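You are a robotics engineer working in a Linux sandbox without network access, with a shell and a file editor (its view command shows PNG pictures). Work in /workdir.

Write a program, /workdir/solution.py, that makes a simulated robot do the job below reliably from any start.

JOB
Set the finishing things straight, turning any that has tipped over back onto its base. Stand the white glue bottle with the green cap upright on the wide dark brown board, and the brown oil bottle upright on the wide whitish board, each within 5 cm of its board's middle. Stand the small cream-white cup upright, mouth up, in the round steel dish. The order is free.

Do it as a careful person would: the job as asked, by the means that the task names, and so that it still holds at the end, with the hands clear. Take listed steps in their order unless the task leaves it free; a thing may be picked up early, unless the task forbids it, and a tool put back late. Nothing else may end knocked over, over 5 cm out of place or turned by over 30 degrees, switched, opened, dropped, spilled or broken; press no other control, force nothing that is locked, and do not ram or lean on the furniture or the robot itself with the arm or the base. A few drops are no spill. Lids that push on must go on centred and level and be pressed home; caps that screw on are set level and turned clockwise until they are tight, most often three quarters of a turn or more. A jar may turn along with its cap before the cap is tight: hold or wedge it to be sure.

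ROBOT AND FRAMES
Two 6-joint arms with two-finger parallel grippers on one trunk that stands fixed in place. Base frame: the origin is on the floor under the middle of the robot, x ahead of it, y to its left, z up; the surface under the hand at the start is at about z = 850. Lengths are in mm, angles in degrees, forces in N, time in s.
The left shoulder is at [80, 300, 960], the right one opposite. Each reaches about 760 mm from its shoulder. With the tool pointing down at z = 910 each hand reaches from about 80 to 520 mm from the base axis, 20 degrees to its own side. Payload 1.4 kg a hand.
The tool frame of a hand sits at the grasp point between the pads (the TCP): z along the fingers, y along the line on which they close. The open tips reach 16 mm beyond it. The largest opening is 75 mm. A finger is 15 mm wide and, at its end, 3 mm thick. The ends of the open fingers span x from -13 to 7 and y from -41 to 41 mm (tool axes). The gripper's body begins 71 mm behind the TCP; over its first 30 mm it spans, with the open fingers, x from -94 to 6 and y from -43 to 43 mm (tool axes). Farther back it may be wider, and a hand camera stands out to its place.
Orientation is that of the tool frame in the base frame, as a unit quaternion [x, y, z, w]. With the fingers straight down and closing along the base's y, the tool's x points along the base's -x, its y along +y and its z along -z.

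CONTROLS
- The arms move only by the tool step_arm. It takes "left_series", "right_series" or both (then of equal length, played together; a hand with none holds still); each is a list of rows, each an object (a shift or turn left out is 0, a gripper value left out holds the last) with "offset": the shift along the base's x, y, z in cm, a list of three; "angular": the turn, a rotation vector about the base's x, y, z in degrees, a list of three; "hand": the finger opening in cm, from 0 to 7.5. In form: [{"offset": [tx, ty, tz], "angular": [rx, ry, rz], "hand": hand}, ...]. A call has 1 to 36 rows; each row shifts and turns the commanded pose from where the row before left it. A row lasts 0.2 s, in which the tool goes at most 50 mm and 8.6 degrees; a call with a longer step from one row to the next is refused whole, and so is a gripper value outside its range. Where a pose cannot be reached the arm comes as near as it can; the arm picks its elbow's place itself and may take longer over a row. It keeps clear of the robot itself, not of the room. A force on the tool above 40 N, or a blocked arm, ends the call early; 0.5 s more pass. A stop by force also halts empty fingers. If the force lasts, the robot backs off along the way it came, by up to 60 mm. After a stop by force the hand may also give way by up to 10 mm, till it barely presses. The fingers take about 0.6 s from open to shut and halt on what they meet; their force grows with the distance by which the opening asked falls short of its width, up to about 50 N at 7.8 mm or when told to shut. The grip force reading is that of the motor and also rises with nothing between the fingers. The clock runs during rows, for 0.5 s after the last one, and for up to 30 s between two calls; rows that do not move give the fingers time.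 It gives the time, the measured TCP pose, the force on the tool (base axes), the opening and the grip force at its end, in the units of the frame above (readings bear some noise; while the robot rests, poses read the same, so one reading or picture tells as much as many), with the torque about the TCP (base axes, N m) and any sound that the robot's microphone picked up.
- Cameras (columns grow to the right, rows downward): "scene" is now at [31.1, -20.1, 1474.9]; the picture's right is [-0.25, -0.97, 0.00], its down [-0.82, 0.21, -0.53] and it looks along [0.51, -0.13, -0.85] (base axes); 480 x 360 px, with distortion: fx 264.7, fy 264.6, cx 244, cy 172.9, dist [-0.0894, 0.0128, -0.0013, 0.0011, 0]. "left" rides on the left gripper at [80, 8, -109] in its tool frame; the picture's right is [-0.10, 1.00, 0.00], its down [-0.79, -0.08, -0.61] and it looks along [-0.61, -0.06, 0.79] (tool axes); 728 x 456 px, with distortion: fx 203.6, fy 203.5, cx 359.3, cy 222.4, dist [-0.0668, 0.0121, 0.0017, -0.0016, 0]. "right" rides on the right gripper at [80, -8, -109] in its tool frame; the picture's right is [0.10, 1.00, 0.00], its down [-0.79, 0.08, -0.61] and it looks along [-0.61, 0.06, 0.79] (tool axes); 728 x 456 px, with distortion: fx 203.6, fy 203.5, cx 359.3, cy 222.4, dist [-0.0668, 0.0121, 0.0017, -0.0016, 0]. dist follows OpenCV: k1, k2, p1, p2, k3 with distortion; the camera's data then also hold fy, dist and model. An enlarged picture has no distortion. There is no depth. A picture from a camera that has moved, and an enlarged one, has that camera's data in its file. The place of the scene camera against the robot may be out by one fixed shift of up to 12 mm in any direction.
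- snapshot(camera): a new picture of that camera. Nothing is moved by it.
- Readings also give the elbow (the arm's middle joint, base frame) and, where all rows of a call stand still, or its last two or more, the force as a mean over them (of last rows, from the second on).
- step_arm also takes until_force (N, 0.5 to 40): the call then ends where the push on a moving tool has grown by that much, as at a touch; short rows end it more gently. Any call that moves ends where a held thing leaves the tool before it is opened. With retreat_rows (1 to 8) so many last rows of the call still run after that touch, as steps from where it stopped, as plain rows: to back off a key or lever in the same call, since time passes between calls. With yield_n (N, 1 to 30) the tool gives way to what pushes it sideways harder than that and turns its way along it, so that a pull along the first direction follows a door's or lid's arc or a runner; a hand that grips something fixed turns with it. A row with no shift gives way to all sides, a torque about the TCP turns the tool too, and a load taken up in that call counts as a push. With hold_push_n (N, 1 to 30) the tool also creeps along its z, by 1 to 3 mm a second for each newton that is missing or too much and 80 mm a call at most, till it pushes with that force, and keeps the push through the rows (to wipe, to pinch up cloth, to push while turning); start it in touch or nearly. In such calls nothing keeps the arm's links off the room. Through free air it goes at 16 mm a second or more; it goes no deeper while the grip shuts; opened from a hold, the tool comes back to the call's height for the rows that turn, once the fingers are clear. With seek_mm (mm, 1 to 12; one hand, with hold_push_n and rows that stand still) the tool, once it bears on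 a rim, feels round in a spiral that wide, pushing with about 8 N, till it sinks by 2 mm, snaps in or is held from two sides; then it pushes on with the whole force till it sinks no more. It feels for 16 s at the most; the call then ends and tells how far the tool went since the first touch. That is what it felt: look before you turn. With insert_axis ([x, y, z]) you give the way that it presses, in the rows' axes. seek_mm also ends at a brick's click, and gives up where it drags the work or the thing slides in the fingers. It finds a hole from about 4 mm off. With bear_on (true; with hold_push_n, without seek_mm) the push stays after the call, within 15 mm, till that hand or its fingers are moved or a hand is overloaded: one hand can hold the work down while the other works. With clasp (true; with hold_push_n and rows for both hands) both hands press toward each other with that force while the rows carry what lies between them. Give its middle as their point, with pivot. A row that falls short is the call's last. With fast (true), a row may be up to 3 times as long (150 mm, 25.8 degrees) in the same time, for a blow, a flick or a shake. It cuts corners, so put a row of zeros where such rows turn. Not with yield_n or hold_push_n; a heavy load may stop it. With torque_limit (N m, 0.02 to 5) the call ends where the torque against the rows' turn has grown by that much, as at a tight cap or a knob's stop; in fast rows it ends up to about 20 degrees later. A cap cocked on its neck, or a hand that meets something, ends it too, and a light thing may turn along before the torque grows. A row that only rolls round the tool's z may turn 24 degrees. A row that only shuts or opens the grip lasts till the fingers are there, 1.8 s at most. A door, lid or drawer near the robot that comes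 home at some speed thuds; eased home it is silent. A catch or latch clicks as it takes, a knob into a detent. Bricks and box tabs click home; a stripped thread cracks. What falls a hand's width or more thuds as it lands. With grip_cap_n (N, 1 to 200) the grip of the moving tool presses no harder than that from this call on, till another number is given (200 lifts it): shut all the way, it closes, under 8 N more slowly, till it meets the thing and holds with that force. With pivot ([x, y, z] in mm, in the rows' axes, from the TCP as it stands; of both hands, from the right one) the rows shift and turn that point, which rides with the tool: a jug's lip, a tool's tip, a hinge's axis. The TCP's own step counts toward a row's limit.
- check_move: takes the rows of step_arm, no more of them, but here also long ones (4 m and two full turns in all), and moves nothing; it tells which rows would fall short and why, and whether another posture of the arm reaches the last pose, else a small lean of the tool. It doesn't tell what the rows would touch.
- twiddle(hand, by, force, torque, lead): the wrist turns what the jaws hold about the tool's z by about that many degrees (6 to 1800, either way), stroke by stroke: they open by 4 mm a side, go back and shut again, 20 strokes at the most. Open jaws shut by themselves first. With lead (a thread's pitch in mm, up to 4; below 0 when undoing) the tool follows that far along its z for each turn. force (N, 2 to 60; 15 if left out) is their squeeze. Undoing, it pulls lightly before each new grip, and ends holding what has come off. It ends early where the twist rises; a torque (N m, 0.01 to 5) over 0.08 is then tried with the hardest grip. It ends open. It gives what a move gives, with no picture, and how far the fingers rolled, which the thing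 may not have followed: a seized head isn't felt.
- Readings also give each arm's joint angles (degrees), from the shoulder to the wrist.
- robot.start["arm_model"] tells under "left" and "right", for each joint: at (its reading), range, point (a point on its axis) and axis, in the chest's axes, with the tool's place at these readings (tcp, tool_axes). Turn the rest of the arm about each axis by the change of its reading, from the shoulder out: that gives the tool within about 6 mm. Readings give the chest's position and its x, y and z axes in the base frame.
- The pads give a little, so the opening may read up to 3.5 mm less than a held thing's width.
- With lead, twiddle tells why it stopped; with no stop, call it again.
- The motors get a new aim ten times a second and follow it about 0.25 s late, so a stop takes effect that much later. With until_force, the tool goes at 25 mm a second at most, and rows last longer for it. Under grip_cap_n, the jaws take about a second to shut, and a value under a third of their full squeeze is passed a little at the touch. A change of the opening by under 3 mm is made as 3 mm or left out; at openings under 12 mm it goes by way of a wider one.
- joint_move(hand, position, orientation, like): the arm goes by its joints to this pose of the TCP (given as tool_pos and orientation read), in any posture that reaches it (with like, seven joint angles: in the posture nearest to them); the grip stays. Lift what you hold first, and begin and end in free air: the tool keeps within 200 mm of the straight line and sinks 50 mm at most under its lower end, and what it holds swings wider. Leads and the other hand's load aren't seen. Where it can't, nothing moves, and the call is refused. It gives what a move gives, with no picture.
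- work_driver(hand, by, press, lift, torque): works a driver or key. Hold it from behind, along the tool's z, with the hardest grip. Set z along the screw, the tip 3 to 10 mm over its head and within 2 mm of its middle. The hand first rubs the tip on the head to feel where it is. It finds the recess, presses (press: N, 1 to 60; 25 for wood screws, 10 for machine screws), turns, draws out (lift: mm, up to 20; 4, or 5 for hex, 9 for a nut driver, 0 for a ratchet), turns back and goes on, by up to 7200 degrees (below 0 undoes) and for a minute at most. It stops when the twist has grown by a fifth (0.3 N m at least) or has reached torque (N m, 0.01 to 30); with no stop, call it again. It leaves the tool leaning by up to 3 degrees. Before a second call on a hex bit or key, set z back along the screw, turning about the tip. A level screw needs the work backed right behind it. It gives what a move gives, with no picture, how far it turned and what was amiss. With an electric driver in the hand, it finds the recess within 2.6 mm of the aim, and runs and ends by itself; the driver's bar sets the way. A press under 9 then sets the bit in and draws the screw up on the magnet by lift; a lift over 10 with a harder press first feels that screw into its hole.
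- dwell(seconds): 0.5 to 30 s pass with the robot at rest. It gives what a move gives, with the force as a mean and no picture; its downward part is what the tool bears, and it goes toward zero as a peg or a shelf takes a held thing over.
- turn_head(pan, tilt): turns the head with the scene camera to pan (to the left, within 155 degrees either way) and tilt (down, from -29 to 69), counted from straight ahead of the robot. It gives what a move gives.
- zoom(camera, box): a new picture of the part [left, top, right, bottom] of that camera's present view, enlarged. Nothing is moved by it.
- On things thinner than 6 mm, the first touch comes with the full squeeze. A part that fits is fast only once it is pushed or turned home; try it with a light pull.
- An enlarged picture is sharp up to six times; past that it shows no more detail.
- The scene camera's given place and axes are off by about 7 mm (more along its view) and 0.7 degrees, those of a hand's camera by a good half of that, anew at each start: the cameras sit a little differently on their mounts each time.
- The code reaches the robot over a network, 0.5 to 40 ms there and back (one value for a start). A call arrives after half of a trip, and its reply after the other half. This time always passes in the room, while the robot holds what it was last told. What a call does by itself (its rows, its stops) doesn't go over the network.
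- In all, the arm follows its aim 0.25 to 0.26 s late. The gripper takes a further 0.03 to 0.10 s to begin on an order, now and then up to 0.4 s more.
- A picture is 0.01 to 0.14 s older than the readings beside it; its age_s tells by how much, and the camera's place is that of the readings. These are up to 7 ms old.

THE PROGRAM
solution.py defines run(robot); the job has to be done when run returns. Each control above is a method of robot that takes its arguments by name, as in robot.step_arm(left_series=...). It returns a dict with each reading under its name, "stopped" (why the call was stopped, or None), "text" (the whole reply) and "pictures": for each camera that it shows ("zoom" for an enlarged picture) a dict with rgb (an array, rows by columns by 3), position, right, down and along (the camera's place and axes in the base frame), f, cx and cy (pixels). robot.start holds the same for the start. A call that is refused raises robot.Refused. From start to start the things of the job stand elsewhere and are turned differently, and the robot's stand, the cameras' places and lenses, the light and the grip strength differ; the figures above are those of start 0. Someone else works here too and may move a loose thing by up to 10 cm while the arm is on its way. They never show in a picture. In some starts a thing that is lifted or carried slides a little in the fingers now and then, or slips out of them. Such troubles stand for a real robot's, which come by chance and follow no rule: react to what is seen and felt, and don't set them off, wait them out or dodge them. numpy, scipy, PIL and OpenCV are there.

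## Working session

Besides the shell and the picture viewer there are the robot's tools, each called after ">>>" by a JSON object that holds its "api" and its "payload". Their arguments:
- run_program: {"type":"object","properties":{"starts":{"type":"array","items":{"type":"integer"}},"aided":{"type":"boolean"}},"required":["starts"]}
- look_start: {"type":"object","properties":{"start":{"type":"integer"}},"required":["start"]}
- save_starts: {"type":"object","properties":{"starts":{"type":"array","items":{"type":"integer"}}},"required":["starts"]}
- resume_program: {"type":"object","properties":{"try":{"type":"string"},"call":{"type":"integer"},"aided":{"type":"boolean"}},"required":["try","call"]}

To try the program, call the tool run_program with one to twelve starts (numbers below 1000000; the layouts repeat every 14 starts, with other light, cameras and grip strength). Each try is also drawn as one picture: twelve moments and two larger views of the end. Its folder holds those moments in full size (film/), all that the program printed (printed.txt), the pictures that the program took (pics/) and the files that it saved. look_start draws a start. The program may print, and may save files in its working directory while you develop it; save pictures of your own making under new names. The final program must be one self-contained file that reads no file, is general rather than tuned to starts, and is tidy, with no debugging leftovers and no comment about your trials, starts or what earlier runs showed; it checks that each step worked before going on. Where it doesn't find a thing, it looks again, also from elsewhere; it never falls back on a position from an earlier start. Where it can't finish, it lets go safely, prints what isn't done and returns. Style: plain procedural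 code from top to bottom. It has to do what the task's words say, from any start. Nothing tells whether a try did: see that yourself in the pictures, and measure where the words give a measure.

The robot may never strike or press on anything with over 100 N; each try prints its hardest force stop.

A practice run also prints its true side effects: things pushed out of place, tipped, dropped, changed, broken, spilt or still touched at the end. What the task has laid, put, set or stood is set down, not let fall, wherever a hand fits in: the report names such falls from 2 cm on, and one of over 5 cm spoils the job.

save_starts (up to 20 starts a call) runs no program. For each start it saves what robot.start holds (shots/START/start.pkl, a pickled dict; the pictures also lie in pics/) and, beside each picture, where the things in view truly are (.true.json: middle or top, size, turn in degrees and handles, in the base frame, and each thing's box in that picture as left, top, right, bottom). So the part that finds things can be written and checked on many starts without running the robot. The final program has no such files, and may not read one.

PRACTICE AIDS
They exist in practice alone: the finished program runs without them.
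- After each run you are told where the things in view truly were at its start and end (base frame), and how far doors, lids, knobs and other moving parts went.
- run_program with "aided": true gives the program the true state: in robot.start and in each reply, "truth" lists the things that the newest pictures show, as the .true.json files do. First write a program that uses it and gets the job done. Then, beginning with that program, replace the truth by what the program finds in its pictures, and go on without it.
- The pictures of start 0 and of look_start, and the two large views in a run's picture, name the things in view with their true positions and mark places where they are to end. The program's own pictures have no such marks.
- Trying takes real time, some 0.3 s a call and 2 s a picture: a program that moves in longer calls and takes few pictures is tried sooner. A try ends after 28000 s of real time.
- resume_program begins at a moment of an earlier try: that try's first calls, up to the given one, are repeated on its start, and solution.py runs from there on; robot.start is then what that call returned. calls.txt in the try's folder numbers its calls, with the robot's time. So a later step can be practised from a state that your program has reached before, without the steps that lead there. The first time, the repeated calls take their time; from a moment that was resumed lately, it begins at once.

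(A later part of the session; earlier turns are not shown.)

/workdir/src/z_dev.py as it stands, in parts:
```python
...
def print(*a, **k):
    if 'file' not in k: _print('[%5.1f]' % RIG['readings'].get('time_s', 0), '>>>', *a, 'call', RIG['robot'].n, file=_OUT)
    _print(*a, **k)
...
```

```bash
cd /workdir; cat src/f_job.py src/z_dev.py dev/lib.py dev/r6.py dev/r4.py dev/show.py
```

```text
# ---------------------------------------------------------------- the job

def travel(hand, target, room, load=np.empty((0, 4))):
    """Go to the target by a clear way; with a load, in legs, since the arm sags differently along the way."""
    for _ in range(3):
        path, margin = plan_path(hand, target, room, load)
        if margin > -4:
            for leg in np.array_split(path, 3 if len(load) and np.ptp(path, axis=0).max() > 15 else 1):
                follow(hand, leg)
            return
    raise RuntimeError(f"no clear way for the {hand} hand")


def parking_pose(hand):
    return np.array([240.0, -500.0 * SIDE[hand], 1010.0]), turn(2, -48 * SIDE[hand]) @ turn(1, 160)


def park(hand, things):
    room = obstacles(things)
    plans = [plan_path(hand, parking_pose(hand), room)]
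    while plans[-1][1] < -4 and len(plans) < 3:
        plans.append(plan_path(hand, parking_pose(hand), room))
    follow(hand, max(plans, key=lambda plan: plan[1])[0])
    relax(hand)


def take(hand, things, name, grip, pose):
    """Close in on a thing by the hand camera and grip it; gives its pose in the tool frame."""
    set_fingers(hand, OPENINGS[name])
    tool = compose(pose, grip)
    travel(hand, shifted(tool, STAND_OFF * way_out(name, pose, tool)), obstacles(things))
    planned = pose
    look_over(things, SEARCH_ORDER)
    if name not in things or length(middle_of(name, things[name]) - middle_of(name, planned)) > 15:
        raise RuntimeError(f"the {name} is no longer where it was")
    if np.isinf(grip_costs(hand, name, [grip], pose, obstacles(things, name))[0][0, 0]):
        raise RuntimeError(f"something is in the way of the grip on the {name}")
    first_turns = 12 if name == "cup" else 5
    for distance, shifts, turns, tries in ((STAND_OFF, 14, first_turns, 200), (32, 5, 3, 40), (0, 3, 2, 20)):
        seen, score = sight(hand_view(hand), name, compose(invert(tool_pose(hand)), pose), shifts, turns, tries)
        if score < 0.38:
            raise RuntimeError(f"the {hand} hand's camera doesn't see the {name}")
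        pose = compose(tool_pose(hand), seen)
        if angle(pose[1][:, 2], planned[1][:, 2]) > 16:
            things[name] = pose
            raise RuntimeError(f"the {name} lies otherwise than it seemed")
        tool = compose(pose, grip)
        reach(hand, shifted(tool, distance * way_out(name, pose, tool)), 1.5 if distance == 0 else 3)
    held = compose(invert(tool_pose(hand)), pose)
    set_fingers(hand, 0)
    del things[name]
    if not gripping(hand):
        raise RuntimeError(f"the {hand} hand has shut on nothing")
    return held


def check_hold(hand, name, held):
    """Measure how a thing sits in the fingers now."""
    if not gripping(hand):
        raise RuntimeError(f"the {name} has slipped out of the {hand} hand")
    seen, score = sight(hand_view(hand), name, held, (10, 2, 10), (3, 10, 3), 80)
    return seen if score > 0.3 else held


def lift(hand, name, held, room):
    """Take up a thing's weight, then raise it, edging away from what stands next to it."""
    tool = tool_pose(hand)
    reach(hand, shifted(tool, 8 * UP), 4, 8)
    balls = np.vstack([load_balls(name, held), hand_balls(reading(hand, "opening"))])
    shifts = np.array([[x, y, HOVER] for x in (0, -15, 15) for y in (0, -15, 15)], float)
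    joints = inverse(hand, (tool[0] + shifts[:, None] * np.array([[0.5], [1]]), tool[1]))
    gaps = clearance(room, *arm_balls(hand, joints, balls)).min(-1).sum(-1)
    merit = gaps - 0.2 * length(shifts[:, :2]) + 5 * np.minimum(slack(joints).min(-1) - 2, 0)
    reach(hand, shifted(tool, shifts[merit.argmax()]), 6, 3)


def sight_dish(hand, things, held):
    """Measure the dish past the held cup, so that the arm's own error drops out."""
    picture, tool = hand_view(hand), tool_pose(hand)
    cover(picture, carry(held, SHAPES["cup"]["edges"][0]), 0)
    seen, score = sight(picture, "steel dish", compose(invert(tool), things["steel dish"]), 14, 4, 120)
    if score > 0.35:
        things["steel dish"] = np.append(compose(tool, seen)[0][:2], BENCH), np.eye(3)


def bring(hand, things, name, held, spare):
    """Carry a thing to above its place, looking again at the hold and the place on arrival.

    Gives the hold and the tool pose that sets the thing down.
    """
    origin = middle_of(name, compose(tool_pose(hand), held))
    for _ in range(6):
        room = obstacles(things)
        places = [spare] if spare else goal_places(things, name) if JOBS[name] in things else []
        target = plan_placing(hand, name, held, places, room)
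        if target is None:
            target = plan_placing(hand, name, held, spare_places(things, name, origin), room)
            if target is None:
                raise RuntimeError(f"the {name} can't be set down as it is held")
            spare = 0, compose(target, held)
        above, now = shifted(target, HOVER * UP), tool_pose(hand)
        if length(above[0] - now[0]) < 15 and length(twist(above[1], now[1])) < 6:
            return held, target
        travel(hand, above, room, load_balls(name, held))
        reach(hand, above, 4, 3)
        held = check_hold(hand, name, held)
        things[name] = compose(tool_pose(hand), held)
        look_over(things, [other for other in SEARCH_ORDER if other != name])
        del things[name]
        if name == "cup" and JOBS[name] in things and not spare:
            sight_dish(hand, things, held)
    raise RuntimeError(f"the {name} doesn't stay over its place")


def lower(hand, target):
    """Go down over the target in small steps until the held thing rests, so that the hand no longer follows."""
    glide(hand, shifted(target, 35 * UP), 6)
    lags, pushes = [0.0], [reading(hand, "wrist_force")[2]]
    while tool_pose(hand)[0][2] > target[0][2] - 45 and len(lags) < 45:
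        height = tool_pose(hand)[0][2]
        glide(hand, (np.append(target[0][:2], height - 4), target[1]))
        lags.append(lags[-1] + 4 - (height - tool_pose(hand)[0][2]))
        pushes.append(reading(hand, "wrist_force")[2])
        if lags[-1] - min(lags[-6:]) > (6 if pushes[-1] - min(pushes[-4:]) > 6 else 13):
            height = tool_pose(hand)[0][2]
            relax(hand)
            if height - tool_pose(hand)[0][2] < 4:
                return
    raise RuntimeError("nothing was felt under the held thing")


def let_go(hand, things, name, held):
    """Open the fingers, centre them round the thing and draw them away."""
    set_fingers(hand, OPENINGS[name])
    seen, score = sight(hand_view(hand), name, held, 4, 4, 40)
    seen, tool = seen if score > 0.3 else held, tool_pose(hand)
    things[name] = compose(tool, seen)
    if name != "cup":
        at_fingers = seen[0] - seen[1][:, 2] * (seen[0] @ seen[1][:, 2])
        tool = shifted(tool, tool[1][:, 1] * np.clip(at_fingers[1], -6, 6))
        reach(hand, tool, 2, 3)
    for share in (0.3, 0.6, 1):
        glide(hand, shifted(tool, share * STAND_OFF * way_out(name, things[name], tool)))


def give_up(hand, things, name):
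    """Set down what the hand still holds, and back away."""
    if gripping(hand):
        lower(hand, shifted(tool_pose(hand), -HOVER * UP))
    if reading(hand, "opening") < OPENINGS[name] - 5:
        set_fingers(hand, OPENINGS[name])
    tool = tool_pose(hand)
    glide(hand, shifted(tool, -50 * tool[1][:, 2]))
    look_over(things, SEARCH_ORDER)


def transfer(things, name):
    """Move a thing to its place, or to a spare place from which it can be gripped better."""
    hand, grip, pose, spare = plan_transfer(things, name)
    try:
        held = take(hand, things, name, grip, pose)
        lift(hand, name, held, obstacles(things))
        held, target = bring(hand, things, name, check_hold(hand, name, held), spare)
        lower(hand, target)
        let_go(hand, things, name, held)
    except RuntimeError as trouble:
        print(f"{name}: {trouble}")
        give_up(hand, things, name)
    park(hand, things)
    things.pop(name, None)


def stands_right(things, name):
    if name not in things or JOBS[name] not in things:
        return False
    offset = length((things[name][0] - things[JOBS[name]][0])[:2])
    return tilt_of(things[name]) < 8 and offset < (28 if name == "cup" else 43)


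def run(robot):
    RIG.update({"robot": robot, "readings": robot.start, "head shift": np.zeros(3)})
    RIG["aims"] = {hand: joints_of(hand) for hand in SIDE}
    for hand in SIDE:
        glide(hand, shifted(tool_pose(hand), 100 * UP), 18)
        follow(hand, np.linspace(joints_of(hand), inverse(hand, parking_pose(hand)), 100))
        set_fingers(hand, 75)
        gauge_hand_camera(hand)
    aim_head(0, 50)
    things = {}
    survey(things)
    gauge_head_height(things)
    tries = dict.fromkeys(JOBS, 0)
    while True:
        open_jobs = [name for name in JOBS if not stands_right(things, name)]
        doable = [name for name in open_jobs if name in things and JOBS[name] in things and tries[name] < 4]
        if not doable:
            break
        name = doable[0]
        tries[name] += 1
        try:
            transfer(things, name)
        except RuntimeError as trouble:
            print(f"{name}: {trouble}")
        survey(things)
    for name in open_jobs:
        print(f"Not done: the {name} does not stand on its {JOBS[name]}.")
    if not open_jobs:
        print("Both bottles and the cup stand upright on their places.")


# ================================================================ DEV HARNESS
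import pickle as _pk, time as _tm, sys as _sys, traceback as _tb
np.set_printoptions(suppress=True, linewidth=220, precision=1)
_LOG = []
_TR = {}
_TN = {'glue bottle': 'glue bottle', 'oil bottle': 'oil bottle', 'oil dish': 'cup', 'steel parts dish': 'steel dish', 'duct tape': 'tape roll',
       'walnut board': 'dark board', 'ash board': 'pale board', 'tape measure': 'tape measure', 'rubber stamp': 'stamp'}
_OUT = open('dev.txt', 'w')
def _p(*a):
    print('[%5.1f]' % RIG['readings'].get('time_s', 0), *a, file=_OUT); _OUT.flush()
def _truth(n):
    t = _TR.get(n)
    return (np.array(t['centre']), t['tilt']) if t else None
class _Proxy:
    def __init__(self, r):
        self._r = r; self.start = r.start; self.Refused = r.Refused; self.n = 0
    def __getattr__(self, k):
        f = getattr(self._r, k)
        def call(**kw):
            r = f(**kw); self.n += 1
            for t in r.get('truth') or []:
                if t['name'] in _TN and 'centre' in t:
                    n = _TN[t['name']]
                    if n in _TR and length(np.subtract(t['centre'], _TR[n]['centre'])) > 3: _p('      ~~ truth', n, _TR[n]['centre'], '->', t['centre'], 'tilt', t.get('tilt'), 'call', self.n)
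                    _TR[n] = t
            if k == 'step_arm' and (r['stopped'] or 'reach' in r['text'] or 'sound' in r['text'].lower() or 'heard' in r['text'].lower()):
                _p('  !! call', self.n, r['stopped'], '|', ' '.join(l for l in r['text'].split('\n') if not l.startswith(('left_', 'right_', 'chest', 'head', 'time')))[:300])
            return r
        return call
def _wrap(name, after, before=None):
    f = globals()[name]
    def g(*a, **k):
        t = _tm.process_time()
        b = before(*a, **k) if before else None
        r = f(*a, **k)
        after(r, _tm.process_time() - t, b, *a, **k)
        return r
    globals()[name] = g
_last = {}
def _slim(c): return {k: v for k, v in c.items() if k not in ('tones', 'votes', 'clear')} | {'clear8': (c['clear'] > 0)}
_wrap('hand_view', lambda r, t, b, *a: _last.update(hand=r))
_wrap('head_view', lambda r, t, b, *a: _last.update(head=r))
_wrap('hand_view', lambda r, t, b, h: _last.update(side=h))
def _a_sight(res, t, b, c, name, expected, *a):
    hand = _last['side']; tool = tool_pose(hand); r, sc = res
    _LOG.append(('sight', dict(call=RIG['robot'].n, pic=_slim(c), name=name, expected=expected, seen=r, score=sc, tool=tool, args=a, hand=hand, opening=reading(hand, 'opening'), truth=_truth(name))))
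    w = compose(tool, r); tr = _truth(name)
    _p('  sight #%d' % (len(_LOG) - 1), name, 'sc %.2f' % sc, 'd', middle_of(name, r) - middle_of(name, expected), 'rot', twist(expected[1], r[1]), 'world', middle_of(name, w), 'tilt %.1f' % tilt_of(w),
       ('err %s ttilt %s' % (middle_of(name, w) - tr[0], tr[1])) if tr else '', 'open %.1f' % reading(hand, 'opening'), 'g %.0f' % reading(hand, 'grasp_force'))
_wrap('sight', _a_sight)
def _a_cand(r, t, b, picture, things, name, spots):
    far = [x for x in r if length(middle_of(name, x[1]) - middle_of(name, r[0][1])) > 40]
    _p('  search', name, '%.2f' % r[0][0], 'next %.2f' % (far[0][0] if far else -1), middle_of(name, r[0][1]), 'tilt %.0f' % tilt_of(r[0][1]), '%.1fs' % t)
_wrap('candidates', _a_cand)
def _a_measure(res, t, b, picture, things, name, guesses):
    tr = _truth(name); sc, r = res; col = likeness(picture, name, pick(r, None), 300)[0]
    _LOG.append(('measure', dict(call=RIG['robot'].n, pic=_slim(_last['head']), name=name, seen=r, score=sc, colour=col, guesses=guesses, things=dict(things), truth=tr)))
    _p('  measure #%d' % (len(_LOG) - 1), name, 'sc %.2f (%.2f+%.2f)' % (sc, sc - col, col), middle_of(name, r), 'tilt %.0f' % tilt_of(r), ('err %s ttilt %s' % (middle_of(name, r) - tr[0], tr[1])) if tr else '')
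_wrap('measure', _a_measure)
def _a_weigh(r, t, b, picture): _last.update(wide=picture)
_wrap('weigh_paints', _a_weigh)
def _a_look(r, t, b, things, names):
    _LOG.append(('look', dict(call=RIG['robot'].n, pic=_slim(_last['wide']), before=b, things=dict(things), names=list(names), truth=dict(_TR))))
    _p('look #%d' % (len(_LOG) - 1), 'missing', [n for n in names if n not in things], '%.1fs' % t)
_wrap('look_over', _a_look, lambda things, names: dict(things))
_wrap('gauge_head_height', lambda r, t, b, things: _p('head shift', RIG['head shift'], {n[:6]: (middle_of(n, p) - _truth(n)[0]).round().tolist() for n, p in things.items() if _truth(n)}))
_wrap('gauge_hand_camera', lambda r, t, b, h: _p('mount', h, RIG[h]['position']))
_wrap('plan_transfer', lambda r, t, b, things, name: _p('PLAN', name, r[0], r[1][0], 'lean %.0f' % (angle(r[1][1][:, 2], UP) - 90), 'q', inverse(r[0], compose(r[2], r[1])).round(), 'spare' if r[3] else '', r[3][1][0] if r[3] else '', '%.1fs' % t, 'call', RIG['robot'].n))
_wrap('plan_placing', lambda r, t, b, hand, name, held, places, room: _p('  placing', None if r is None else (compose(r, held)[0], inverse(hand, r).round()), '%.1fs' % t))
_wrap('plan_path', lambda r, t, b, hand, target, *a: _p('  path to', target[0], 'margin %.0f' % r[1], 'top %.0f' % forward(hand, r[0])[0][0][:, 2].max(), '%.1fs' % t))
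_wrap('reach', lambda r, t, b, hand, target, *a: _p('  reach', RIG['robot'].n - b, 'calls ->', tool_pose(hand)[0] - target[0], twist(target[1], tool_pose(hand)[1]), 'F', reading(hand, 'wrist_force'), 'lag', RIG['aims'][hand] - joints_of(hand)), lambda *a: RIG['robot'].n)
def _a_follow(r, t, b, hand, path, *a):
    if np.ptp(path, axis=0).max() > 8 and not a: _p('    leg err', tool_pose(hand)[0] - forward(hand, path[-1])[0][0])
    _last.setdefault('steps', []).append('%.1f/%.0f' % (b - tool_pose(hand)[0][2], reading(hand, 'wrist_force')[2]))
_wrap('follow', _a_follow, lambda hand, *a: tool_pose(hand)[0][2])
_wrap('relax', lambda r, t, b, hand: _last.setdefault('steps', []).append('relax %s' % (tool_pose(hand)[0] - b)), lambda hand: tool_pose(hand)[0])
def _a_lower(r, t, b, hand, target, *a): _p('  lowered to', tool_pose(hand)[0] - target[0], twist(target[1], tool_pose(hand)[1]), ' '.join(_last.pop('steps', [])))
_wrap('lower', _a_lower, lambda *a: _last.pop('steps', None))
_wrap('set_fingers', lambda r, t, b, hand, o: _p('  fingers', o, reading(hand, 'opening'), 'g', reading(hand, 'grasp_force'), 'moved', tool_pose(hand)[0] - b), lambda hand, o: tool_pose(hand)[0])
_print = print
def print(*a, **k):
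    if 'file' not in k: _print('[%5.1f]' % RIG['readings'].get('time_s', 0), '>>>', *a, 'call', RIG['robot'].n, file=_OUT)
    _print(*a, **k)
_run = run
def run(robot):
    t = _tm.process_time()
    try:
        _run(_Proxy(robot))
    except Exception:
        _print(_tb.format_exc(), file=_OUT); _print(_tb.format_exc()[-600:])
    _p('END cpu %.0f' % (_tm.process_time() - t), 'calls', RIG['robot'].n)
    _pk.dump(_LOG, open('log.pkl', 'wb')); _OUT.close()
import sys,glob,pickle,json,time,os
sys.path.insert(0,'/workdir/dev')
for _f in sorted(glob.glob('/workdir/src/[a-y]_*.py')): exec(compile(open(_f).read(),_f,'exec'))
import fit0
from tile import tile
fit0.NAMES.update({'measure':'tape measure','stamp':'rubber stamp'})
KEY={'glue':'glue bottle','oil':'oil bottle','cup':'cup','dish':'steel dish','roll':'tape roll','walnut':'dark board','ash':'pale board','measure':'tape measure','stamp':'stamp'}
def truth_of(s): return {KEY[k]:v for k,v in fit0.true_poses(fit0.layout_truth(s)).items()}
def truth_from(things): return {KEY[k]:v for k,v in fit0.true_poses(things).items()}
def getpic(e): return dict(list(e[2]['pictures'].values())[0])
np.set_printoptions(suppress=True,linewidth=200,precision=1)
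def overlay(c,items,scale=2,crop=None,extra=None):
    im=cv2.resize(c['rgb'][:,:,::-1].copy(),None,fx=scale,fy=scale,interpolation=cv2.INTER_CUBIC);allp=[]
    for sh,pose in items:
        X,_=outline(c,SHAPES[sh] if isinstance(sh,str) else sh,pose);uv=project(c,X)
        ok=in_view(c,X,uv) if 'clear' in c else np.ones(len(X),bool)
        for p,o in zip((uv+.5)*scale-.5,ok): cv2.circle(im,(int(round(p[0])),int(round(p[1]))),1,(0,0,255) if o else (255,128,0),-1)
        allp.append(uv*scale)
    if extra is not None:
        for p in (project(c,extra)+.5)*scale-.5: cv2.circle(im,(int(round(p[0])),int(round(p[1]))),2,(0,255,0),-1)
    if crop is not None:
        if np.isscalar(crop):
            P=np.vstack(allp);a=np.maximum(P.min(0)-crop,0).astype(int);b=(P.max(0)+crop).astype(int)
        else: a,b=np.array(crop).reshape(2,2)*scale
        im=im[a[1]:b[1],a[0]:b[0]]
    return im
from r5 import *
Q0=np.array([0,26.5,93,60,0,0.])
def placed(picture,pose):
    c=dict(picture,position=carry(pose,picture['position'][None])[0])
    for a in('right','down','along'): c[a]=pose[1]@picture[a]
    return c
def gauge(hand,picture,q,things,top=12):
    steps=np.arange(-12,12.1,1.5)
    offs=np.array([[0,0,0,a,b,c] for a in steps for b in steps for c in steps[::2]])
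    tools=shifted(forward(hand,q+offs)[0],forward(hand,Q0)[0][0]-forward(hand,Q0+offs)[0][0])
    read=forward(hand,q)[0]
    c=placed(picture,read);weigh_paints(c)
    moves=compose(read,invert(tools))
    col=sum(likeness(c,n,compose(moves,p),60) for n,p in things.items())
    S=scene(things);P,D=outline(c,S,(np.zeros(3),np.eye(3)));facing=c['position']-P
    S={'edges':(P,D,facing,facing,np.ones(len(P),bool)),'triangles':np.empty((0,3,3)),'middle':c['position']}
    R=[fit(c,S,pick(moves,i),8,2,(5,4,3,2,1.5,1.2,1.2)) for i in np.argsort(-col)[:top]]
    k=np.argmax([r[1] for r in R]);p,s=R[k]
    return compose(invert(p),read),s,k,sum(r[1]>s-0.04 for r in R)
if __name__=='__main__':
  for st in map(int,sys.argv[1:]):
    L=load(f'007_start{st}');H=[e for k,e in load(f'006_start{st}') if k=='look'][1]['things'];T=truth_of(st)
    ref=pickle.load(open(glob.glob(f'dev/o1/007_start{st}.pkl')[0] if os.path.isdir('dev/o1') else f'/tmp/007_start{st}.pkl','rb'))
    off=np.median([middle_of(n,H[n])-middle_of(n,T[n]) for n in H],0)
    for hand in SIDE:
        E=[e for e in L if e['hand']==hand]
        for i in (0,2,6,13,16):
            e=E[i];q=inverse(hand,e['tool']);t=time.time()
            tool,s,k,n=gauge(hand,toolpic(e),q,H)
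            r=ref[f'007_start{st}',hand][i]
            print(st,hand[0],i,'sc %.2f rank %d agree %d'%(s,k,n),'err',tool[0]-r[1][0]-off,twist(r[1][1],tool[1]),'ref %.2f'%r[2],'%.1fs'%(time.time()-t))
from show import *
def toolpic(e):
    picture = prepare(dict(e['pic'], **e['mount']))
    for side in (1, -1):
        cover(picture, np.concatenate([ring for ring, _ in finger(side, e['opening'])]), 0)
    cover(picture, np.array([[x, y, z] for x in (-94, 7) for y in (-62, 62) for z in (-58, -100)], float), 0)
    return picture
def scene(things):
    parts=[]
    for n,p in things.items():
        P,D,a,b,m=SHAPES[n]['edges'];R=p[1].T
        parts.append((carry(p,P),D@R,a@R,b@R,m,carry(p,SHAPES[n]['triangles'].reshape(-1,3)).reshape(-1,3,3)))
    cols=[np.concatenate(c) for c in zip(*parts)]
    return {'edges':cols[:5],'triangles':cols[5]}
def step(hand,views,x,blur,sig,model):
    A=np.diag(1/sig**2);b=-x/sig**2;tot=0;n=0;per=[]
    for c,q,P,D,e in views:
        back=invert(forward(hand,model(q,x,e))[0]);p=carry(back,P);d=D@back[1].T
        uv=project(c,p);ok=in_view(c,p,uv)&((p-c['position'])@c['along']>0.4*length(p-c['position']))
        if ok.sum()<10: per.append(0);continue
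        across,gaps,w=nearby_edges(c,p[ok],d[ok],blur)
        S=np.array([((project(c,carry(invert(forward(hand,model(q,x+0.1*u,e))[0]),P[ok]))-uv[ok])*across).sum(1)*10 for u in np.eye(len(x))])
        pull=S*w/(4*blur**2);A+=pull@S.T;b+=pull@gaps;tot+=w.sum();n+=ok.sum();per.append(w.mean())
    return x+np.linalg.solve(A,b),tot/max(n,1),per
def solve(hand,views,x,sig,model,blurs=(8,6,4,3,2,1.5,1.2,1.2)):
    for bl in blurs: x,sc,per=step(hand,views,x,bl,sig,model)
    return x,sc,per
const=lambda q,x,e:q+x
def mkviews(L,hand,things):
    S=scene(things);V=[]
    for e in L:
        if e['hand']!=hand: continue
        c=toolpic(e);eye={'position':carry(e['tool'],c['position'][None])[0]}
        P,D=outline(eye,S,(np.zeros(3),np.eye(3)));V.append((c,inverse(hand,e['tool']),P,D,e))
    return V
if __name__=='__main__':
  for run in sys.argv[1:]:
    L=load(run);things=truth_of(int(run.split('start')[1]))
    for hand in SIDE:
        V=mkviews(L,hand,things)
        R=[solve(hand,V[2:7:2],np.array([0,0,0,a,b,0.]),np.array([1,1,1,4,4,4.]),const) for a in(-8,-4,0,4,8) for b in(-4,0,4)]
        x=max(R,key=lambda r:r[1])[0]
        x,sc,per=solve(hand,V,x,np.array([3,3,3,6,6,6.]),const,(4,3,3,2,2,1.5,1.2,1.2))
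        print(run,hand,'offsets',x,'sc %.2f'%sc)
        for v,p in zip(V,per):
            y,s,_=solve(hand,[v],np.zeros(6),np.ones(6)*1.5,lambda q,z,e:q+x+z,(4,3,3,2,2,1.5,1.2,1.2))
            a,b=forward(hand,v[1]+x)[0],forward(hand,v[1]+x+y)[0]
            print('   ',v[1].round(),'%.2f -> %.2f'%(p,s),'res',b[0]-a[0],twist(a[1],b[1]),'dq',x+y,'total',b[0]-v[4]['tool'][0])
from lib import *
def load(run): return pickle.load(open(glob.glob(f'runs/{run}/log.pkl')[0],'rb'))
def pic(e):
    c=prepare(dict(e['pic']));c['clear']=np.where(c['clear8'],2000,0).astype(np.float32);return c
def draw(k,e,i,size=(480,360)):
    c=pic(e)
    if k=='sight':
        im=overlay(c,[(e['name'],e['seen'] if e['seen'] is not None else e['expected'])],2,crop=[160,20,560,320])
    elif k=='measure': im=overlay(c,[(e['name'],e['seen'])],2)
    else: im=overlay(c,list(e['things'].items()),2)
    im=cv2.resize(im,size,interpolation=cv2.INTER_AREA);cv2.putText(im,f'#{i}'+(' NONE' if k=='sight' and e['seen'] is None else ''),(3,16),0,.6,(0,255,255),2);return im
if __name__=='__main__':
    if os.path.exists('dev/t.png'): os.remove('dev/t.png')
    ims=[];cols=int(os.environ.get('COLS',3));w=int(os.environ.get('W',480))
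    for a in sys.argv[1:]:
        if not a.isdigit(): L=load(a)
        else: ims.append(draw(*L[int(a)],a,(w,w*3//4)))
    tile(ims,'dev/t.png',cols)
```

```bash
cd /workdir; grep -n -A22 "PLAN glue" runs/006_start1/dev.txt | cut -c1-260 | grep -v "~~" | head -50; grep -h "lowered" runs/006*/dev.txt | cut -c1-330
```

```text
79:[109.5] PLAN glue bottle right [ 5.  0. 96.] lean -0 q [  3.  18. 108.  54.   0. 103.]   1.8s call 82
80-[115.4]   fingers 75 75.1 g 0.0 moved [0. 0. 0.]
81-[115.4]   path to [ 403.8 -239.3  940.1] margin 17 top 1018 0.5s
82-[121.0]     leg err [-1.4  0.3  2.4]
83-[121.0]   search tape measure 0.99 next 0.79 [ 501.  -102.9  883. ] tilt 0 1.1s
84-[121.0]   measure #23 tape measure sc 0.81 (0.45+0.36) [ 501.6 -103.9  883. ] tilt 0 err [2.6 2.1 0. ] ttilt 1
85-[121.0]   measure #24 tape measure sc 0.58 (0.37+0.21) [ 739.4 -425.8  883. ] tilt 0 err [ 240.4 -319.8    0. ] ttilt 1
86-[121.0] look #25 missing [] 1.4s
87-[121.0]   sight #26 glue bottle sc 0.78 d [ 0.4 -0.9 -0.3] rot [-0.   1.5  1.7] world [ 404.9 -228.7  880.4] tilt 91.5 err [ 1.9 -0.7  0.4] ttilt 90 open 75.1 g 0
88-[121.0]   reach 0 calls -> [-0.   1.3  2.4] [-1.1 -0.   1.8] F [-2.1  0.2 -0.4] lag [ 0.1  0.3 -0.1 -0.4  0.3  0.3]
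89-[121.0]   sight #27 glue bottle sc 0.78 d [-0.1 -0.1  0.1] rot [ 0.  -0.1 -0. ] world [ 404.8 -228.8  880.2] tilt 91.4 err [ 1.8 -0.8  0.2] ttilt 90 open 75.1 g 0
90-[128.5]   reach 2 calls -> [-0.9 -0.1 -2.5] [-0.3  0.4 -0.2] F [-1.7 -0.3  0.2] lag [-0.2  0.3  0.1 -0.2 -0.5  0.3]
91-[128.5]   sight #28 glue bottle sc 0.76 d [-1.9  0.5 -0.7] rot [ 0.  -0.   0.3] world [ 404.8 -230.8  880.9] tilt 91.4 err [ 1.8 -2.8  0.9] ttilt 90 open 75.1 g 0
92-[131.6]   reach 2 calls -> [-0.5 -0.2 -1.3] [ 0.4 -0.1 -0.2] F [0.2 0.9 1.6] lag [-0.2  0.6  0.1 -0.1 -0.4 -0.2]
93-[134.2]   fingers 0 58.6 g 50.6 moved [ 0.1 -0.2  0. ]
96-[137.8]   reach 3 calls -> [ 1.4 -1.  -1.2] [-0.4  0.3 -0.1] F [ 3.5  0.8 -3. ] lag [-0.1 -1.2  0.1 -0.8 -1.  -0.1]
98-[140.1]   reach 1 calls -> [-2.  -0.9 -4.9] [-0.2  0.4 -0.1] F [-0.7 -0.3 -5.3] lag [-0.1 -1.4 -0.8 -0.2 -1.2 -0.2]
99-[140.1]   sight #29 glue bottle sc 0.72 d [-0.2 -0.4 -0.4] rot [-0.  -0.1  0.2] world [ 402.5 -232.1  931.4] tilt 91.2 err [ 1.5 -2.1  2.4] ttilt 90 open 58.6 g 51
100-[140.1]   placing (array([712.1,  56.6, 872. ]), array([ 24.,  70.,  42., -21., -21.,  -0.])) 0.0s
101-[140.1]   path to [ 716.8   61.4 1023.1] margin 19 top 1042 2.4s
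[ 90.9]   lowered to [ 0.8 -0.   3.6] [-0.2 -0.9  0.1] 10.7/-1 3.5/-0 4.1/-2 4.0/-1 3.7/-0 4.2/-2 3.0/-1 5.3/-2 3.6/0 3.2/-0 2.4/0 0.4/2 0.1/1 0.2/0 relax [-0.1  0.5 -0.1]
[172.4]   lowered to [-1.   1.3 17.5] [0.2 0.1 0. ] 31.8/-1 3.7/-1 0.4/-4 0.1/-2 0.4/-3 0.2/-2 relax [-1.   1.2 -1.1]
[ 94.1]   lowered to [ 1.8  0.9 10.7] [ 0.  -1.   0.1] 12.9/0 2.5/-1 4.1/-1 3.6/1 6.5/-1 3.2/1 3.2/-0 3.9/0 3.9/-1 3.1/0 0.3/1 -0.1/0 0.2/-1 0.3/-2 relax [-0.1 -0.1  0. ]
[176.4]   lowered to [0.6 0.6 4.2] [ 0.4 -0.6 -0.2] 10.4/-1 14.5/-1 0.8/-2 3.0/-2 5.2/-1 3.4/-1 1.6/-2 0.0/-1 4.9/-1 1.9/-0 1.8/1 0.5/-3 1.1/-2 -0.3/-0 relax [-0.1  0.2 -0.8]
[257.4]   lowered to [0.5 0.2 2.7] [ 0.  -0.4  0. ] 18.3/-1 7.7/0 7.5/-0 6.4/-1 6.6/-0 4.4/-1 2.0/-2 0.0/-0 0.4/1 0.4/1 relax [-0.1  0.3  0. ]
[100.9]   lowered to [  1.6   0.3 -14.5] [-0.  -0.9  0.1] 10.1/-1 6.3/-3 0.1/-0 3.7/1 6.2/-1 3.4/-0 3.3/-0 3.6/-1 4.0/-0 4.2/-1 3.6/0 4.2/-1 4.7/-1 4.1/2 2.6/0 4.8/-2 -0.1/-0 0.2/-1 0.1/1 0.1/0 relax [-0.2 -0.1 -0.2]
[184.6]   lowered to [-1.1 -1.4 -2.8] [-0.3  0.4 -0.2] 51.2/-3 -22.0/-2 relax [ -4.1  -1.7 -20.6] 2.8/0 relax [-0.4 -0.9  0. ]
[288.2]   lowered to [ 3.2  0.1 -5. ] [-0.2 -0.9  0. ] 23.0/-0 4.4/-1 0.8/-2 3.2/0 1.5/-0 -0.2/0 3.7/-0 4.4/-4 1.6/0 4.4/-2 0.1/-0 2.5/0 6.3/0 2.3/3 0.1/3 0.0/3 0.2/2 relax [ 0.1 -0.1  0.5]
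[200.3]   lowered to [0.7 0.  2. ] [ 0.2 -0.6 -0.1] 17.6/-1 3.2/0 4.0/-0 6.3/-2 2.0/-1 4.8/-0 3.3/-1 3.5/-0 3.5/-0 5.1/0 0.8/1 0.2/1 0.2/0 0.0/1 relax [-0.1 -0.2 -0.1]
[282.9]   lowered to [ 1.2 -1.  -0.6] [-0.2 -0.7  0. ] 32.2/-0 3.3/-1 3.5/-1 0.7/-3 1.7/-1 3.7/-0 -0.2/-0 2.4/1 4.1/-0 1.7/0 3.9/2 0.5/4 0.4/1 0.1/2 relax [ 0.  -1.   0.6]
```

```bash
cd /workdir; sed -n 101,125p runs/006_start1/dev.txt | cut -c1-260; python - <<'E'
import re
L=open('/workdir/runs/006_start1/calls.txt').read().split('\n')
print(len(L))
for l in L[112:132]: print(l[:260])
E
```

```text
[140.1]   path to [ 716.8   61.4 1023.1] margin 19 top 1042 2.4s
[140.1]       ~~ truth glue bottle [401.0, -230.0, 929.0] -> [514.0, -148.0, 1002.0] tilt 97 call 101
[147.5]     leg err [-4.4 -4.4  5.7]
[147.5]       ~~ truth glue bottle [514.0, -148.0, 1002.0] -> [618.0, -61.0, 1018.0] tilt 55 call 102
[151.8]     leg err [-3.8  1.1 -0.9]
[151.8]       ~~ truth glue bottle [618.0, -61.0, 1018.0] -> [710.0, 58.0, 995.0] tilt 2 call 103
[156.1]     leg err [ -2.6   0.5 -11.7]
[156.1]       ~~ truth glue bottle [710.0, 58.0, 995.0] -> [713.0, 60.0, 1005.0] tilt 2 call 104
[157.5]   reach 1 calls -> [-0.9  1.4 -1.2] [-0.3  0.1  0.1] F [-7.9 -3.4 -2.8] lag [ 0.  -0.  -2.2 -3.4 -0.6 -0.1]
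[157.5]   sight #30 glue bottle sc 0.71 d [ 0.1 -0.1 -0.3] rot [-0. -0.  0.] world [ 711.    57.7 1011.5] tilt 0.3 err [-2.  -2.3  6.5] ttilt 2 open 58.6 g 50
[157.5] look #31 missing [] 0.2s
[157.5]   placing (array([712.1,  56.6, 872. ]), array([ 24.,  70.,  41., -21., -21.,  -0.])) 0.0s
[157.5]       ~~ truth glue bottle [713.0, 60.0, 1005.0] -> [714.0, 61.0, 995.0] tilt 2 call 107
[160.2]       ~~ truth glue bottle [714.0, 61.0, 995.0] -> [713.0, 60.0, 980.0] tilt 2 call 108
[163.6]       ~~ truth glue bottle [713.0, 60.0, 976.0] -> [713.0, 60.0, 971.0] tilt 2 call 111
[168.1]       ~~ truth glue bottle [713.0, 60.0, 967.0] -> [712.0, 60.0, 962.0] tilt 2 call 115
[176.4]   lowered to [0.6 0.6 4.2] [ 0.4 -0.6 -0.2] 10.4/-1 14.5/-1 0.8/-2 3.0/-2 5.2/-1 3.4/-1 1.6/-2 0.0/-1 4.9/-1 1.9/-0 1.8/1 0.5/-3 1.1/-2 -0.3/-0 relax [-0.1  0.2 -0.8]
[176.4]       ~~ truth glue bottle [714.0, 60.0, 957.0] -> [717.0, 59.0, 956.0] tilt 0 call 122
[178.5]   fingers 75 75.1 g 0.1 moved [ 0.  -0.2  0. ]
[178.5]   sight #32 glue bottle sc 0.72 d [ 0.6 -3.   1.1] rot [-0.   0.5  1.8] world [715.8  55.7 961.2] tilt 1.5 err [-1.2 -3.3  5.2] ttilt 0 open 75.1 g 0
[182.3]   reach 3 calls -> [-0.3  0.8  0.5] [0.  0.1 0.3] F [-7.1 -3.2  1.1] lag [-0.2  0.6  0.4 -0.3 -0.2 -0.2]
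[187.3]   path to [ 240. -500. 1010.] margin 2 top 1058 1.0s
[198.5]     leg err [1.2 1.9 4. ]
[199.6]   search glue bottle 1.51 next 0.90 [722.5  62.  957.8] tilt 0 1.4s
[199.6]   measure #33 glue bottle sc 1.48 (0.73+0.75) [720.4  61.8 957.9] tilt 0 err [3.4 2.8 1.9] ttilt 0
185
113 167.0 s step_arm
114 168.1 s step_arm
115 169.2 s step_arm
116 170.3 s step_arm
117 171.5 s step_arm
118 172.8 s step_arm
119 173.9 s step_arm
120 175.0 s step_arm
121 176.4 s step_arm
122 178.5 s step_arm
123 178.5 s snapshot
124 180.1 s step_arm
125 181.2 s step_arm
126 182.3 s step_arm
127 183.8 s step_arm
128 185.6 s step_arm
129 187.3 s step_arm
130 196.0 s step_arm
131 198.5 s step_arm
132 199.6 s step_arm
```

```bash
cd /workdir; for r in runs/006*; do grep -B14 -A3 "51.2/-3" $r/dev.txt | cut -c1-260; done
```

```text
[161.9]       ~~ truth glue bottle [559.0, -177.0, 990.0] -> [649.0, -99.0, 1001.0] tilt 47 call 112
[166.1]     leg err [-5.2 -0.2 -3.8]
[166.1]       ~~ truth glue bottle [649.0, -99.0, 1001.0] -> [737.0, -19.0, 1011.0] tilt 6 call 113
[170.0]     leg err [-0.6  0.6 -4.6]
[170.0]       ~~ truth glue bottle [737.0, -19.0, 1011.0] -> [737.0, -17.0, 1008.0] tilt 6 call 114
[173.4]   reach 3 calls -> [-0.2  0.8 -4. ] [-0.3 -0.   0.3] F [ 9.8  4.3 -2.9] lag [-0.  -1.7 -0.7 -3.3  0.2  0.3]
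[173.4]   sight #30 glue bottle sc 0.64 d [ 1.8 -0.1 -0.4] rot [ 0.  -4.  -0.3] world [ 747.6  -15.4 1007. ] tilt 3.9 err [10.6  2.6 -3. ] ttilt 7 open 57.3 g 57
[173.4]   search tape measure 1.04 next 0.43 [ 508.5 -116.1  883. ] tilt 0 1.1s
[173.4]   measure #31 tape measure sc 0.75 (0.46+0.28) [ 505.7 -115.3  883. ] tilt 0 err [ 5.7 -5.3  0. ] ttilt 1
[173.4] look #32 missing ['tape measure'] 1.3s
[173.4]   placing (array([748.3, -15.8, 872. ]), array([22., 71., 33., -5.,  0.,  0.])) 0.0s
[173.4]       ~~ truth glue bottle [737.0, -18.0, 1010.0] -> [732.0, -20.0, 957.0] tilt 4 call 120
[180.2]       ~~ truth glue bottle [732.0, -20.0, 957.0] -> [733.0, -20.0, 960.0] tilt 3 call 122
[181.6]       ~~ truth glue bottle [733.0, -20.0, 960.0] -> [736.0, -19.0, 957.0] tilt 3 call 123
[184.6]   lowered to [-1.1 -1.4 -2.8] [-0.3  0.4 -0.2] 51.2/-3 -22.0/-2 relax [ -4.1  -1.7 -20.6] 2.8/0 relax [-0.4 -0.9  0. ]
[184.6]       ~~ truth glue bottle [736.0, -19.0, 957.0] -> [735.0, -15.0, 956.0] tilt 0 call 125
[186.2]   fingers 75 75.0 g 0.1 moved [ 0.1  0.7 -0.6]
[186.2]   sight #33 glue bottle sc 0.70 d [ 4.2  3.6 -0.9] rot [ 0.5  1.6 -2.9] world [744.4 -13.7 950.5] tilt 3.9 err [ 9.4  1.3 -5.5] ttilt 0 open 75.0 g 0
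```

```bash
cd /workdir; export OMP_NUM_THREADS=1 OPENBLAS_NUM_THREADS=1; grep -h "measure #" runs/006*/dev.txt | cut -c9-140 | sort -k3,4 -s | awk '{print}' | grep -v "oil bottle\|board\|tape roll" | head -90
```

```text
  measure #2 cup sc 1.15 (0.31+0.84) [428.6 -24.5 896.3] tilt 102 err [ 5.6 -1.5  5.3] ttilt 46
  measure #2 cup sc 1.35 (0.66+0.68) [473.5  29.5 891.9] tilt 43 err [0.5 2.5 0.9] ttilt 46
  measure #44 cup sc 1.04 (0.48+0.55) [628.4 248.3 912. ] tilt 47 err [ 66.4 511.3  25. ] ttilt 0
  measure #45 cup sc 1.03 (0.66+0.37) [ 564.9 -262.2  887. ] tilt 0 err [2.9 0.8 0. ] ttilt 0
  measure #46 cup sc 1.02 (0.48+0.54) [492.1 315.4 912.6] tilt 53 err [-69.9 578.4  25.6] ttilt 0
  measure #2 cup sc 1.33 (0.60+0.73) [476.1  23.5 892.3] tilt 45 err [ 3.1 -3.5  1.3] ttilt 46
  measure #51 cup sc 1.15 (0.60+0.54) [ 638.1 -263.3  887.1] tilt 0 err [ 7.1 -5.3  0.1] ttilt 0
  measure #52 cup sc 1.08 (0.41+0.68) [654.5 286.3 912.6] tilt 60 err [ 23.5 544.3  25.6] ttilt 0
  measure #53 cup sc 0.94 (0.16+0.78) [653.3 125.2 915.1] tilt 92 err [ 22.3 383.2  28.1] ttilt 0
  measure #2 cup sc 1.10 (0.50+0.60) [429.1  31.7 892.2] tilt 50 err [6.1 4.7 1.2] ttilt 46
  measure #3 cup sc 0.98 (0.35+0.63) [624.2 387.8 892.7] tilt 55 err [201.2 360.8   1.7] ttilt 46
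  measure #70 cup sc 1.23 (0.72+0.51) [ 576.8 -326.6  887.1] tilt 0 err [4.8 4.4 0.1] ttilt 0
  measure #71 cup sc 1.06 (0.40+0.65) [605.2 372.3 912.7] tilt 55 err [ 33.2 703.3  25.7] ttilt 0
  measure #1 glue bottle sc 1.44 (0.52+0.92) [ 362.7 -283.   880.3] tilt 90 err [ 15.7 -11.    0.3] ttilt 90
  measure #36 glue bottle sc 1.34 (0.70+0.65) [736.4 -85.3 957.9] tilt 0 err [10.4  2.7  1.9] ttilt 0
  measure #1 glue bottle sc 1.66 (0.74+0.92) [ 404.9 -228.9  880. ] tilt 90 err [ 1.9 -0.9  0. ] ttilt 90
  measure #33 glue bottle sc 1.48 (0.73+0.75) [720.4  61.8 957.9] tilt 0 err [3.4 2.8 1.9] ttilt 0
  measure #1 glue bottle sc 1.54 (0.72+0.82) [ 495.  -258.4  880. ] tilt 90 err [ 4.  -5.4  1. ] ttilt 90
  measure #34 glue bottle sc 1.44 (0.74+0.70) [741.7 -18.  957.9] tilt 0 err [ 6.7 -3.   1.9] ttilt 0
  measure #1 glue bottle sc 1.55 (0.74+0.81) [ 447.3 -251.   880. ] tilt 90 err [6.3 2.  1. ] ttilt 90
  measure #57 glue bottle sc 1.43 (0.75+0.67) [657.4  24.3 957.8] tilt 0 err [5.4 5.3 1.8] ttilt 0
  measure #8 stamp sc 0.74 (0.53+0.21) [486.1 127.1 889. ] tilt 0 err [21.1  7.1  0. ] ttilt 0
  measure #12 stamp sc 0.57 (0.38+0.18) [488.6 104.7 889. ] tilt 0 err [ 23.6 -15.3   0. ] ttilt 0
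  measure #8 stamp sc 0.92 (0.61+0.31) [518.9 174.3 889. ] tilt 0 err [3.9 4.3 0. ] ttilt 0
  measure #8 stamp sc 0.84 (0.61+0.22) [520.1 167.8 889. ] tilt 0 err [ 5.1 -2.2 -0. ] ttilt 0
  measure #11 stamp sc 0.66 (0.54+0.13) [521.9 168.5 889. ] tilt 0 err [ 6.9 -1.5  0. ] ttilt 0
  measure #9 stamp sc 0.44 (0.20+0.25) [ 483.5 -175.7  889. ] tilt 0 err [  18.5 -345.7    0. ] ttilt 0
  measure #10 stamp sc 0.49 (0.18+0.31) [806.1 128.8 889. ] tilt 0 err [341.1 -41.2   0. ] ttilt 0
  measure #13 stamp sc 0.51 (0.16+0.35) [805.9 125.6 889. ] tilt 0 err [340.9 -44.4   0. ] ttilt 0
  measure #14 stamp sc 0.67 (0.50+0.16) [471.2 176.8 889. ] tilt 0 err [6.2 6.8 0. ] ttilt 0
  measure #15 stamp sc 0.39 (0.19+0.20) [ 482.  -175.2  889. ] tilt 0 err [  17.  -345.2    0. ] ttilt 0
  measure #3 steel dish sc 0.91 (0.46+0.44) [ 535.  -387.2  871. ] tilt 0 err [ 22.  -10.2   0. ] ttilt 0
  measure #3 steel dish sc 1.15 (0.70+0.45) [ 565.2 -263.3  871.1] tilt 0 err [2.2 1.7 0.1] ttilt 0
  measure #47 steel dish sc 0.80 (0.57+0.23) [ 565.8 -263.5  871.1] tilt 0 err [2.8 1.5 0.1] ttilt 0
  measure #3 steel dish sc 0.96 (0.64+0.32) [ 637.5 -260.7  871.1] tilt 0 err [ 4.5 -3.7  0.1] ttilt 0
  measure #4 steel dish sc 1.07 (0.63+0.43) [ 579.4 -323.4  871.1] tilt 0 err [7.4 3.6 0.1] ttilt 0
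  measure #7 tape measure sc 0.86 (0.50+0.36) [ 469.1 -162.6  883. ] tilt 0 err [19.1 -2.6  0. ] ttilt 1
  measure #11 tape measure sc 0.65 (0.37+0.28) [ 457.3 -156.3  883. ] tilt 0 err [7.3 3.7 0. ] ttilt 1
  measure #19 tape measure sc 0.68 (0.33+0.34) [ 458.3 -158.8  883. ] tilt 0 err [8.3 1.2 0. ] ttilt 1
  measure #24 tape measure sc 0.69 (0.35+0.34) [ 456.4 -158.5  883. ] tilt 0 err [6.4 1.5 0. ] ttilt 1
  measure #26 tape measure sc 0.69 (0.33+0.37) [ 458.1 -158.8  883. ] tilt 0 err [8.1 1.2 0. ] ttilt 1
  measure #33 tape measure sc 0.72 (0.36+0.37) [ 457.  -158.8  883. ] tilt 0 err [7.  1.2 0. ] ttilt 1
  measure #37 tape measure sc 0.68 (0.36+0.33) [ 457.  -156.3  883. ] tilt 0 err [7.  3.7 0. ] ttilt 1
  measure #39 tape measure sc 0.68 (0.35+0.33) [ 457.  -156.4  883. ] tilt 0 err [7.  3.6 0. ] ttilt 1
  measure #41 tape measure sc 0.71 (0.37+0.34) [ 456.7 -158.8  883. ] tilt 0 err [6.7 1.2 0. ] ttilt 1
  measure #43 tape measure sc 0.69 (0.35+0.34) [ 456.7 -158.6  883. ] tilt 0 err [6.7 1.4 0. ] ttilt 1
  measure #45 tape measure sc 0.69 (0.33+0.36) [ 457.9 -158.8  883. ] tilt 0 err [7.9 1.2 0. ] ttilt 1
  measure #7 tape measure sc 0.76 (0.43+0.33) [ 500.6 -103.6  883. ] tilt 0 err [1.6 2.4 0. ] ttilt 1
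  measure #10 tape measure sc 0.77 (0.45+0.33) [ 501.4 -103.8  883. ] tilt 0 err [2.4 2.2 0. ] ttilt 1
  measure #17 tape measure sc 0.77 (0.44+0.33) [ 501.4 -103.8  883. ] tilt 0 err [2.4 2.2 0. ] ttilt 1
  measure #21 tape measure sc 0.79 (0.44+0.35) [ 501.5 -103.8  883. ] tilt 0 err [2.5 2.2 0. ] ttilt 1
  measure #23 tape measure sc 0.81 (0.45+0.36) [ 501.6 -103.9  883. ] tilt 0 err [2.6 2.1 0. ] ttilt 1
  measure #24 tape measure sc 0.58 (0.37+0.21) [ 739.4 -425.8  883. ] tilt 0 err [ 240.4 -319.8    0. ] ttilt 1
  measure #7 tape measure sc 0.76 (0.35+0.41) [ 503.3 -112.4  883. ] tilt 0 err [ 3.3 -2.4  0. ] ttilt 1
  measure #10 tape measure sc 0.73 (0.38+0.35) [ 505.6 -113.1  883. ] tilt 0 err [ 5.6 -3.1  0. ] ttilt 1
  measure #18 tape measure sc 0.67 (0.36+0.32) [ 505.2 -112.2  883. ] tilt 0 err [ 5.2 -2.2  0. ] ttilt 1
  measure #22 tape measure sc 0.71 (0.34+0.37) [ 505.2 -112.3  883. ] tilt 0 err [ 5.2 -2.3  0. ] ttilt 1
  measure #24 tape measure sc 0.73 (0.38+0.35) [ 505.4 -112.2  883. ] tilt 0 err [ 5.4 -2.2  0. ] ttilt 1
  measure #31 tape measure sc 0.75 (0.46+0.28) [ 505.7 -115.3  883. ] tilt 0 err [ 5.7 -5.3  0. ] ttilt 1
  measure #35 tape measure sc 0.75 (0.37+0.38) [ 505.7 -113.2  883. ] tilt 0 err [ 5.7 -3.2  0. ] ttilt 1
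  measure #43 tape measure sc 0.76 (0.37+0.39) [ 505.3 -112.9  883. ] tilt 0 err [ 5.3 -2.9  0. ] ttilt 1
  measure #47 tape measure sc 0.78 (0.38+0.40) [ 505.4 -113.   883. ] tilt 0 err [ 5.4 -3.   0. ] ttilt 1
  measure #54 tape measure sc 0.76 (0.38+0.37) [ 505.6 -113.1  883. ] tilt 0 err [ 5.6 -3.1  0. ] ttilt 1
  measure #8 tape measure sc 0.72 (0.39+0.33) [ 455.9 -104.8  883. ] tilt 0 err [5.9 5.2 0. ] ttilt 1
  measure #12 tape measure sc 0.68 (0.37+0.31) [ 454.  -103.4  883. ] tilt 0 err [4.  6.6 0. ] ttilt 1
  measure #18 tape measure sc 0.69 (0.38+0.31) [ 454.  -103.2  883.1] tilt 0 err [4.  6.8 0.1] ttilt 1
  measure #21 tape measure sc 0.72 (0.37+0.35) [ 454.4 -104.2  883. ] tilt 0 err [4.4 5.8 0. ] ttilt 1
  measure #23 tape measure sc 0.69 (0.39+0.31) [ 453.9 -103.4  883. ] tilt 0 err [3.9 6.6 0. ] ttilt 1
  measure #26 tape measure sc 0.70 (0.38+0.31) [ 454.1 -103.2  883.1] tilt 0 err [4.1 6.8 0.1] ttilt 1
  measure #29 tape measure sc 0.72 (0.37+0.34) [ 454.  -103.3  883. ] tilt 0 err [4.  6.7 0. ] ttilt 1
  measure #31 tape measure sc 0.70 (0.39+0.31) [ 453.9 -103.4  883. ] tilt 0 err [3.9 6.6 0. ] ttilt 1
  measure #34 tape measure sc 0.70 (0.39+0.32) [ 453.9 -103.3  883. ] tilt 0 err [3.9 6.7 0. ] ttilt 1
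  measure #37 tape measure sc 0.73 (0.38+0.35) [ 453.9 -103.3  883. ] tilt 0 err [3.9 6.7 0. ] ttilt 1
  measure #39 tape measure sc 0.69 (0.39+0.31) [ 453.9 -103.4  883. ] tilt 0 err [3.9 6.6 0. ] ttilt 1
  measure #42 tape measure sc 0.69 (0.38+0.30) [ 453.9 -103.3  883. ] tilt 0 err [3.9 6.7 0. ] ttilt 1
  measure #45 tape measure sc 0.72 (0.39+0.34) [ 453.9 -103.4  883. ] tilt 0 err [3.9 6.6 0. ] ttilt 1
  measure #47 tape measure sc 0.75 (0.40+0.35) [ 453.7 -103.3  883. ] tilt 0 err [3.7 6.7 0. ] ttilt 1
  measure #54 tape measure sc 0.75 (0.38+0.38) [ 454.7 -104.7  883. ] tilt 0 err [4.7 5.3 0. ] ttilt 1
  measure #58 tape measure sc 0.75 (0.41+0.35) [ 452.2 -105.2  883. ] tilt 0 err [2.2 4.8 0. ] ttilt 1
  measure #66 tape measure sc 0.77 (0.40+0.37) [ 452.3 -105.1  883. ] tilt 0 err [4.3 5.9 0. ] ttilt 1
  measure #72 tape measure sc 0.77 (0.41+0.37) [ 452.4 -105.2  883. ] tilt 0 err [4.4 5.8 0. ] ttilt 1
  measure #73 tape measure sc 0.68 (0.46+0.22) [ 607.7 -300.8  883. ] tilt 0 err [ 159.7 -189.8    0. ] ttilt 1
```

```bash
cd /workdir; export OMP_NUM_THREADS=1 OPENBLAS_NUM_THREADS=1; COLS=4 W=400 python dev/show.py 006_start0 2 7 006_start1 2 44 45 46 006_start4 2 3
```

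```text
(no output)
```

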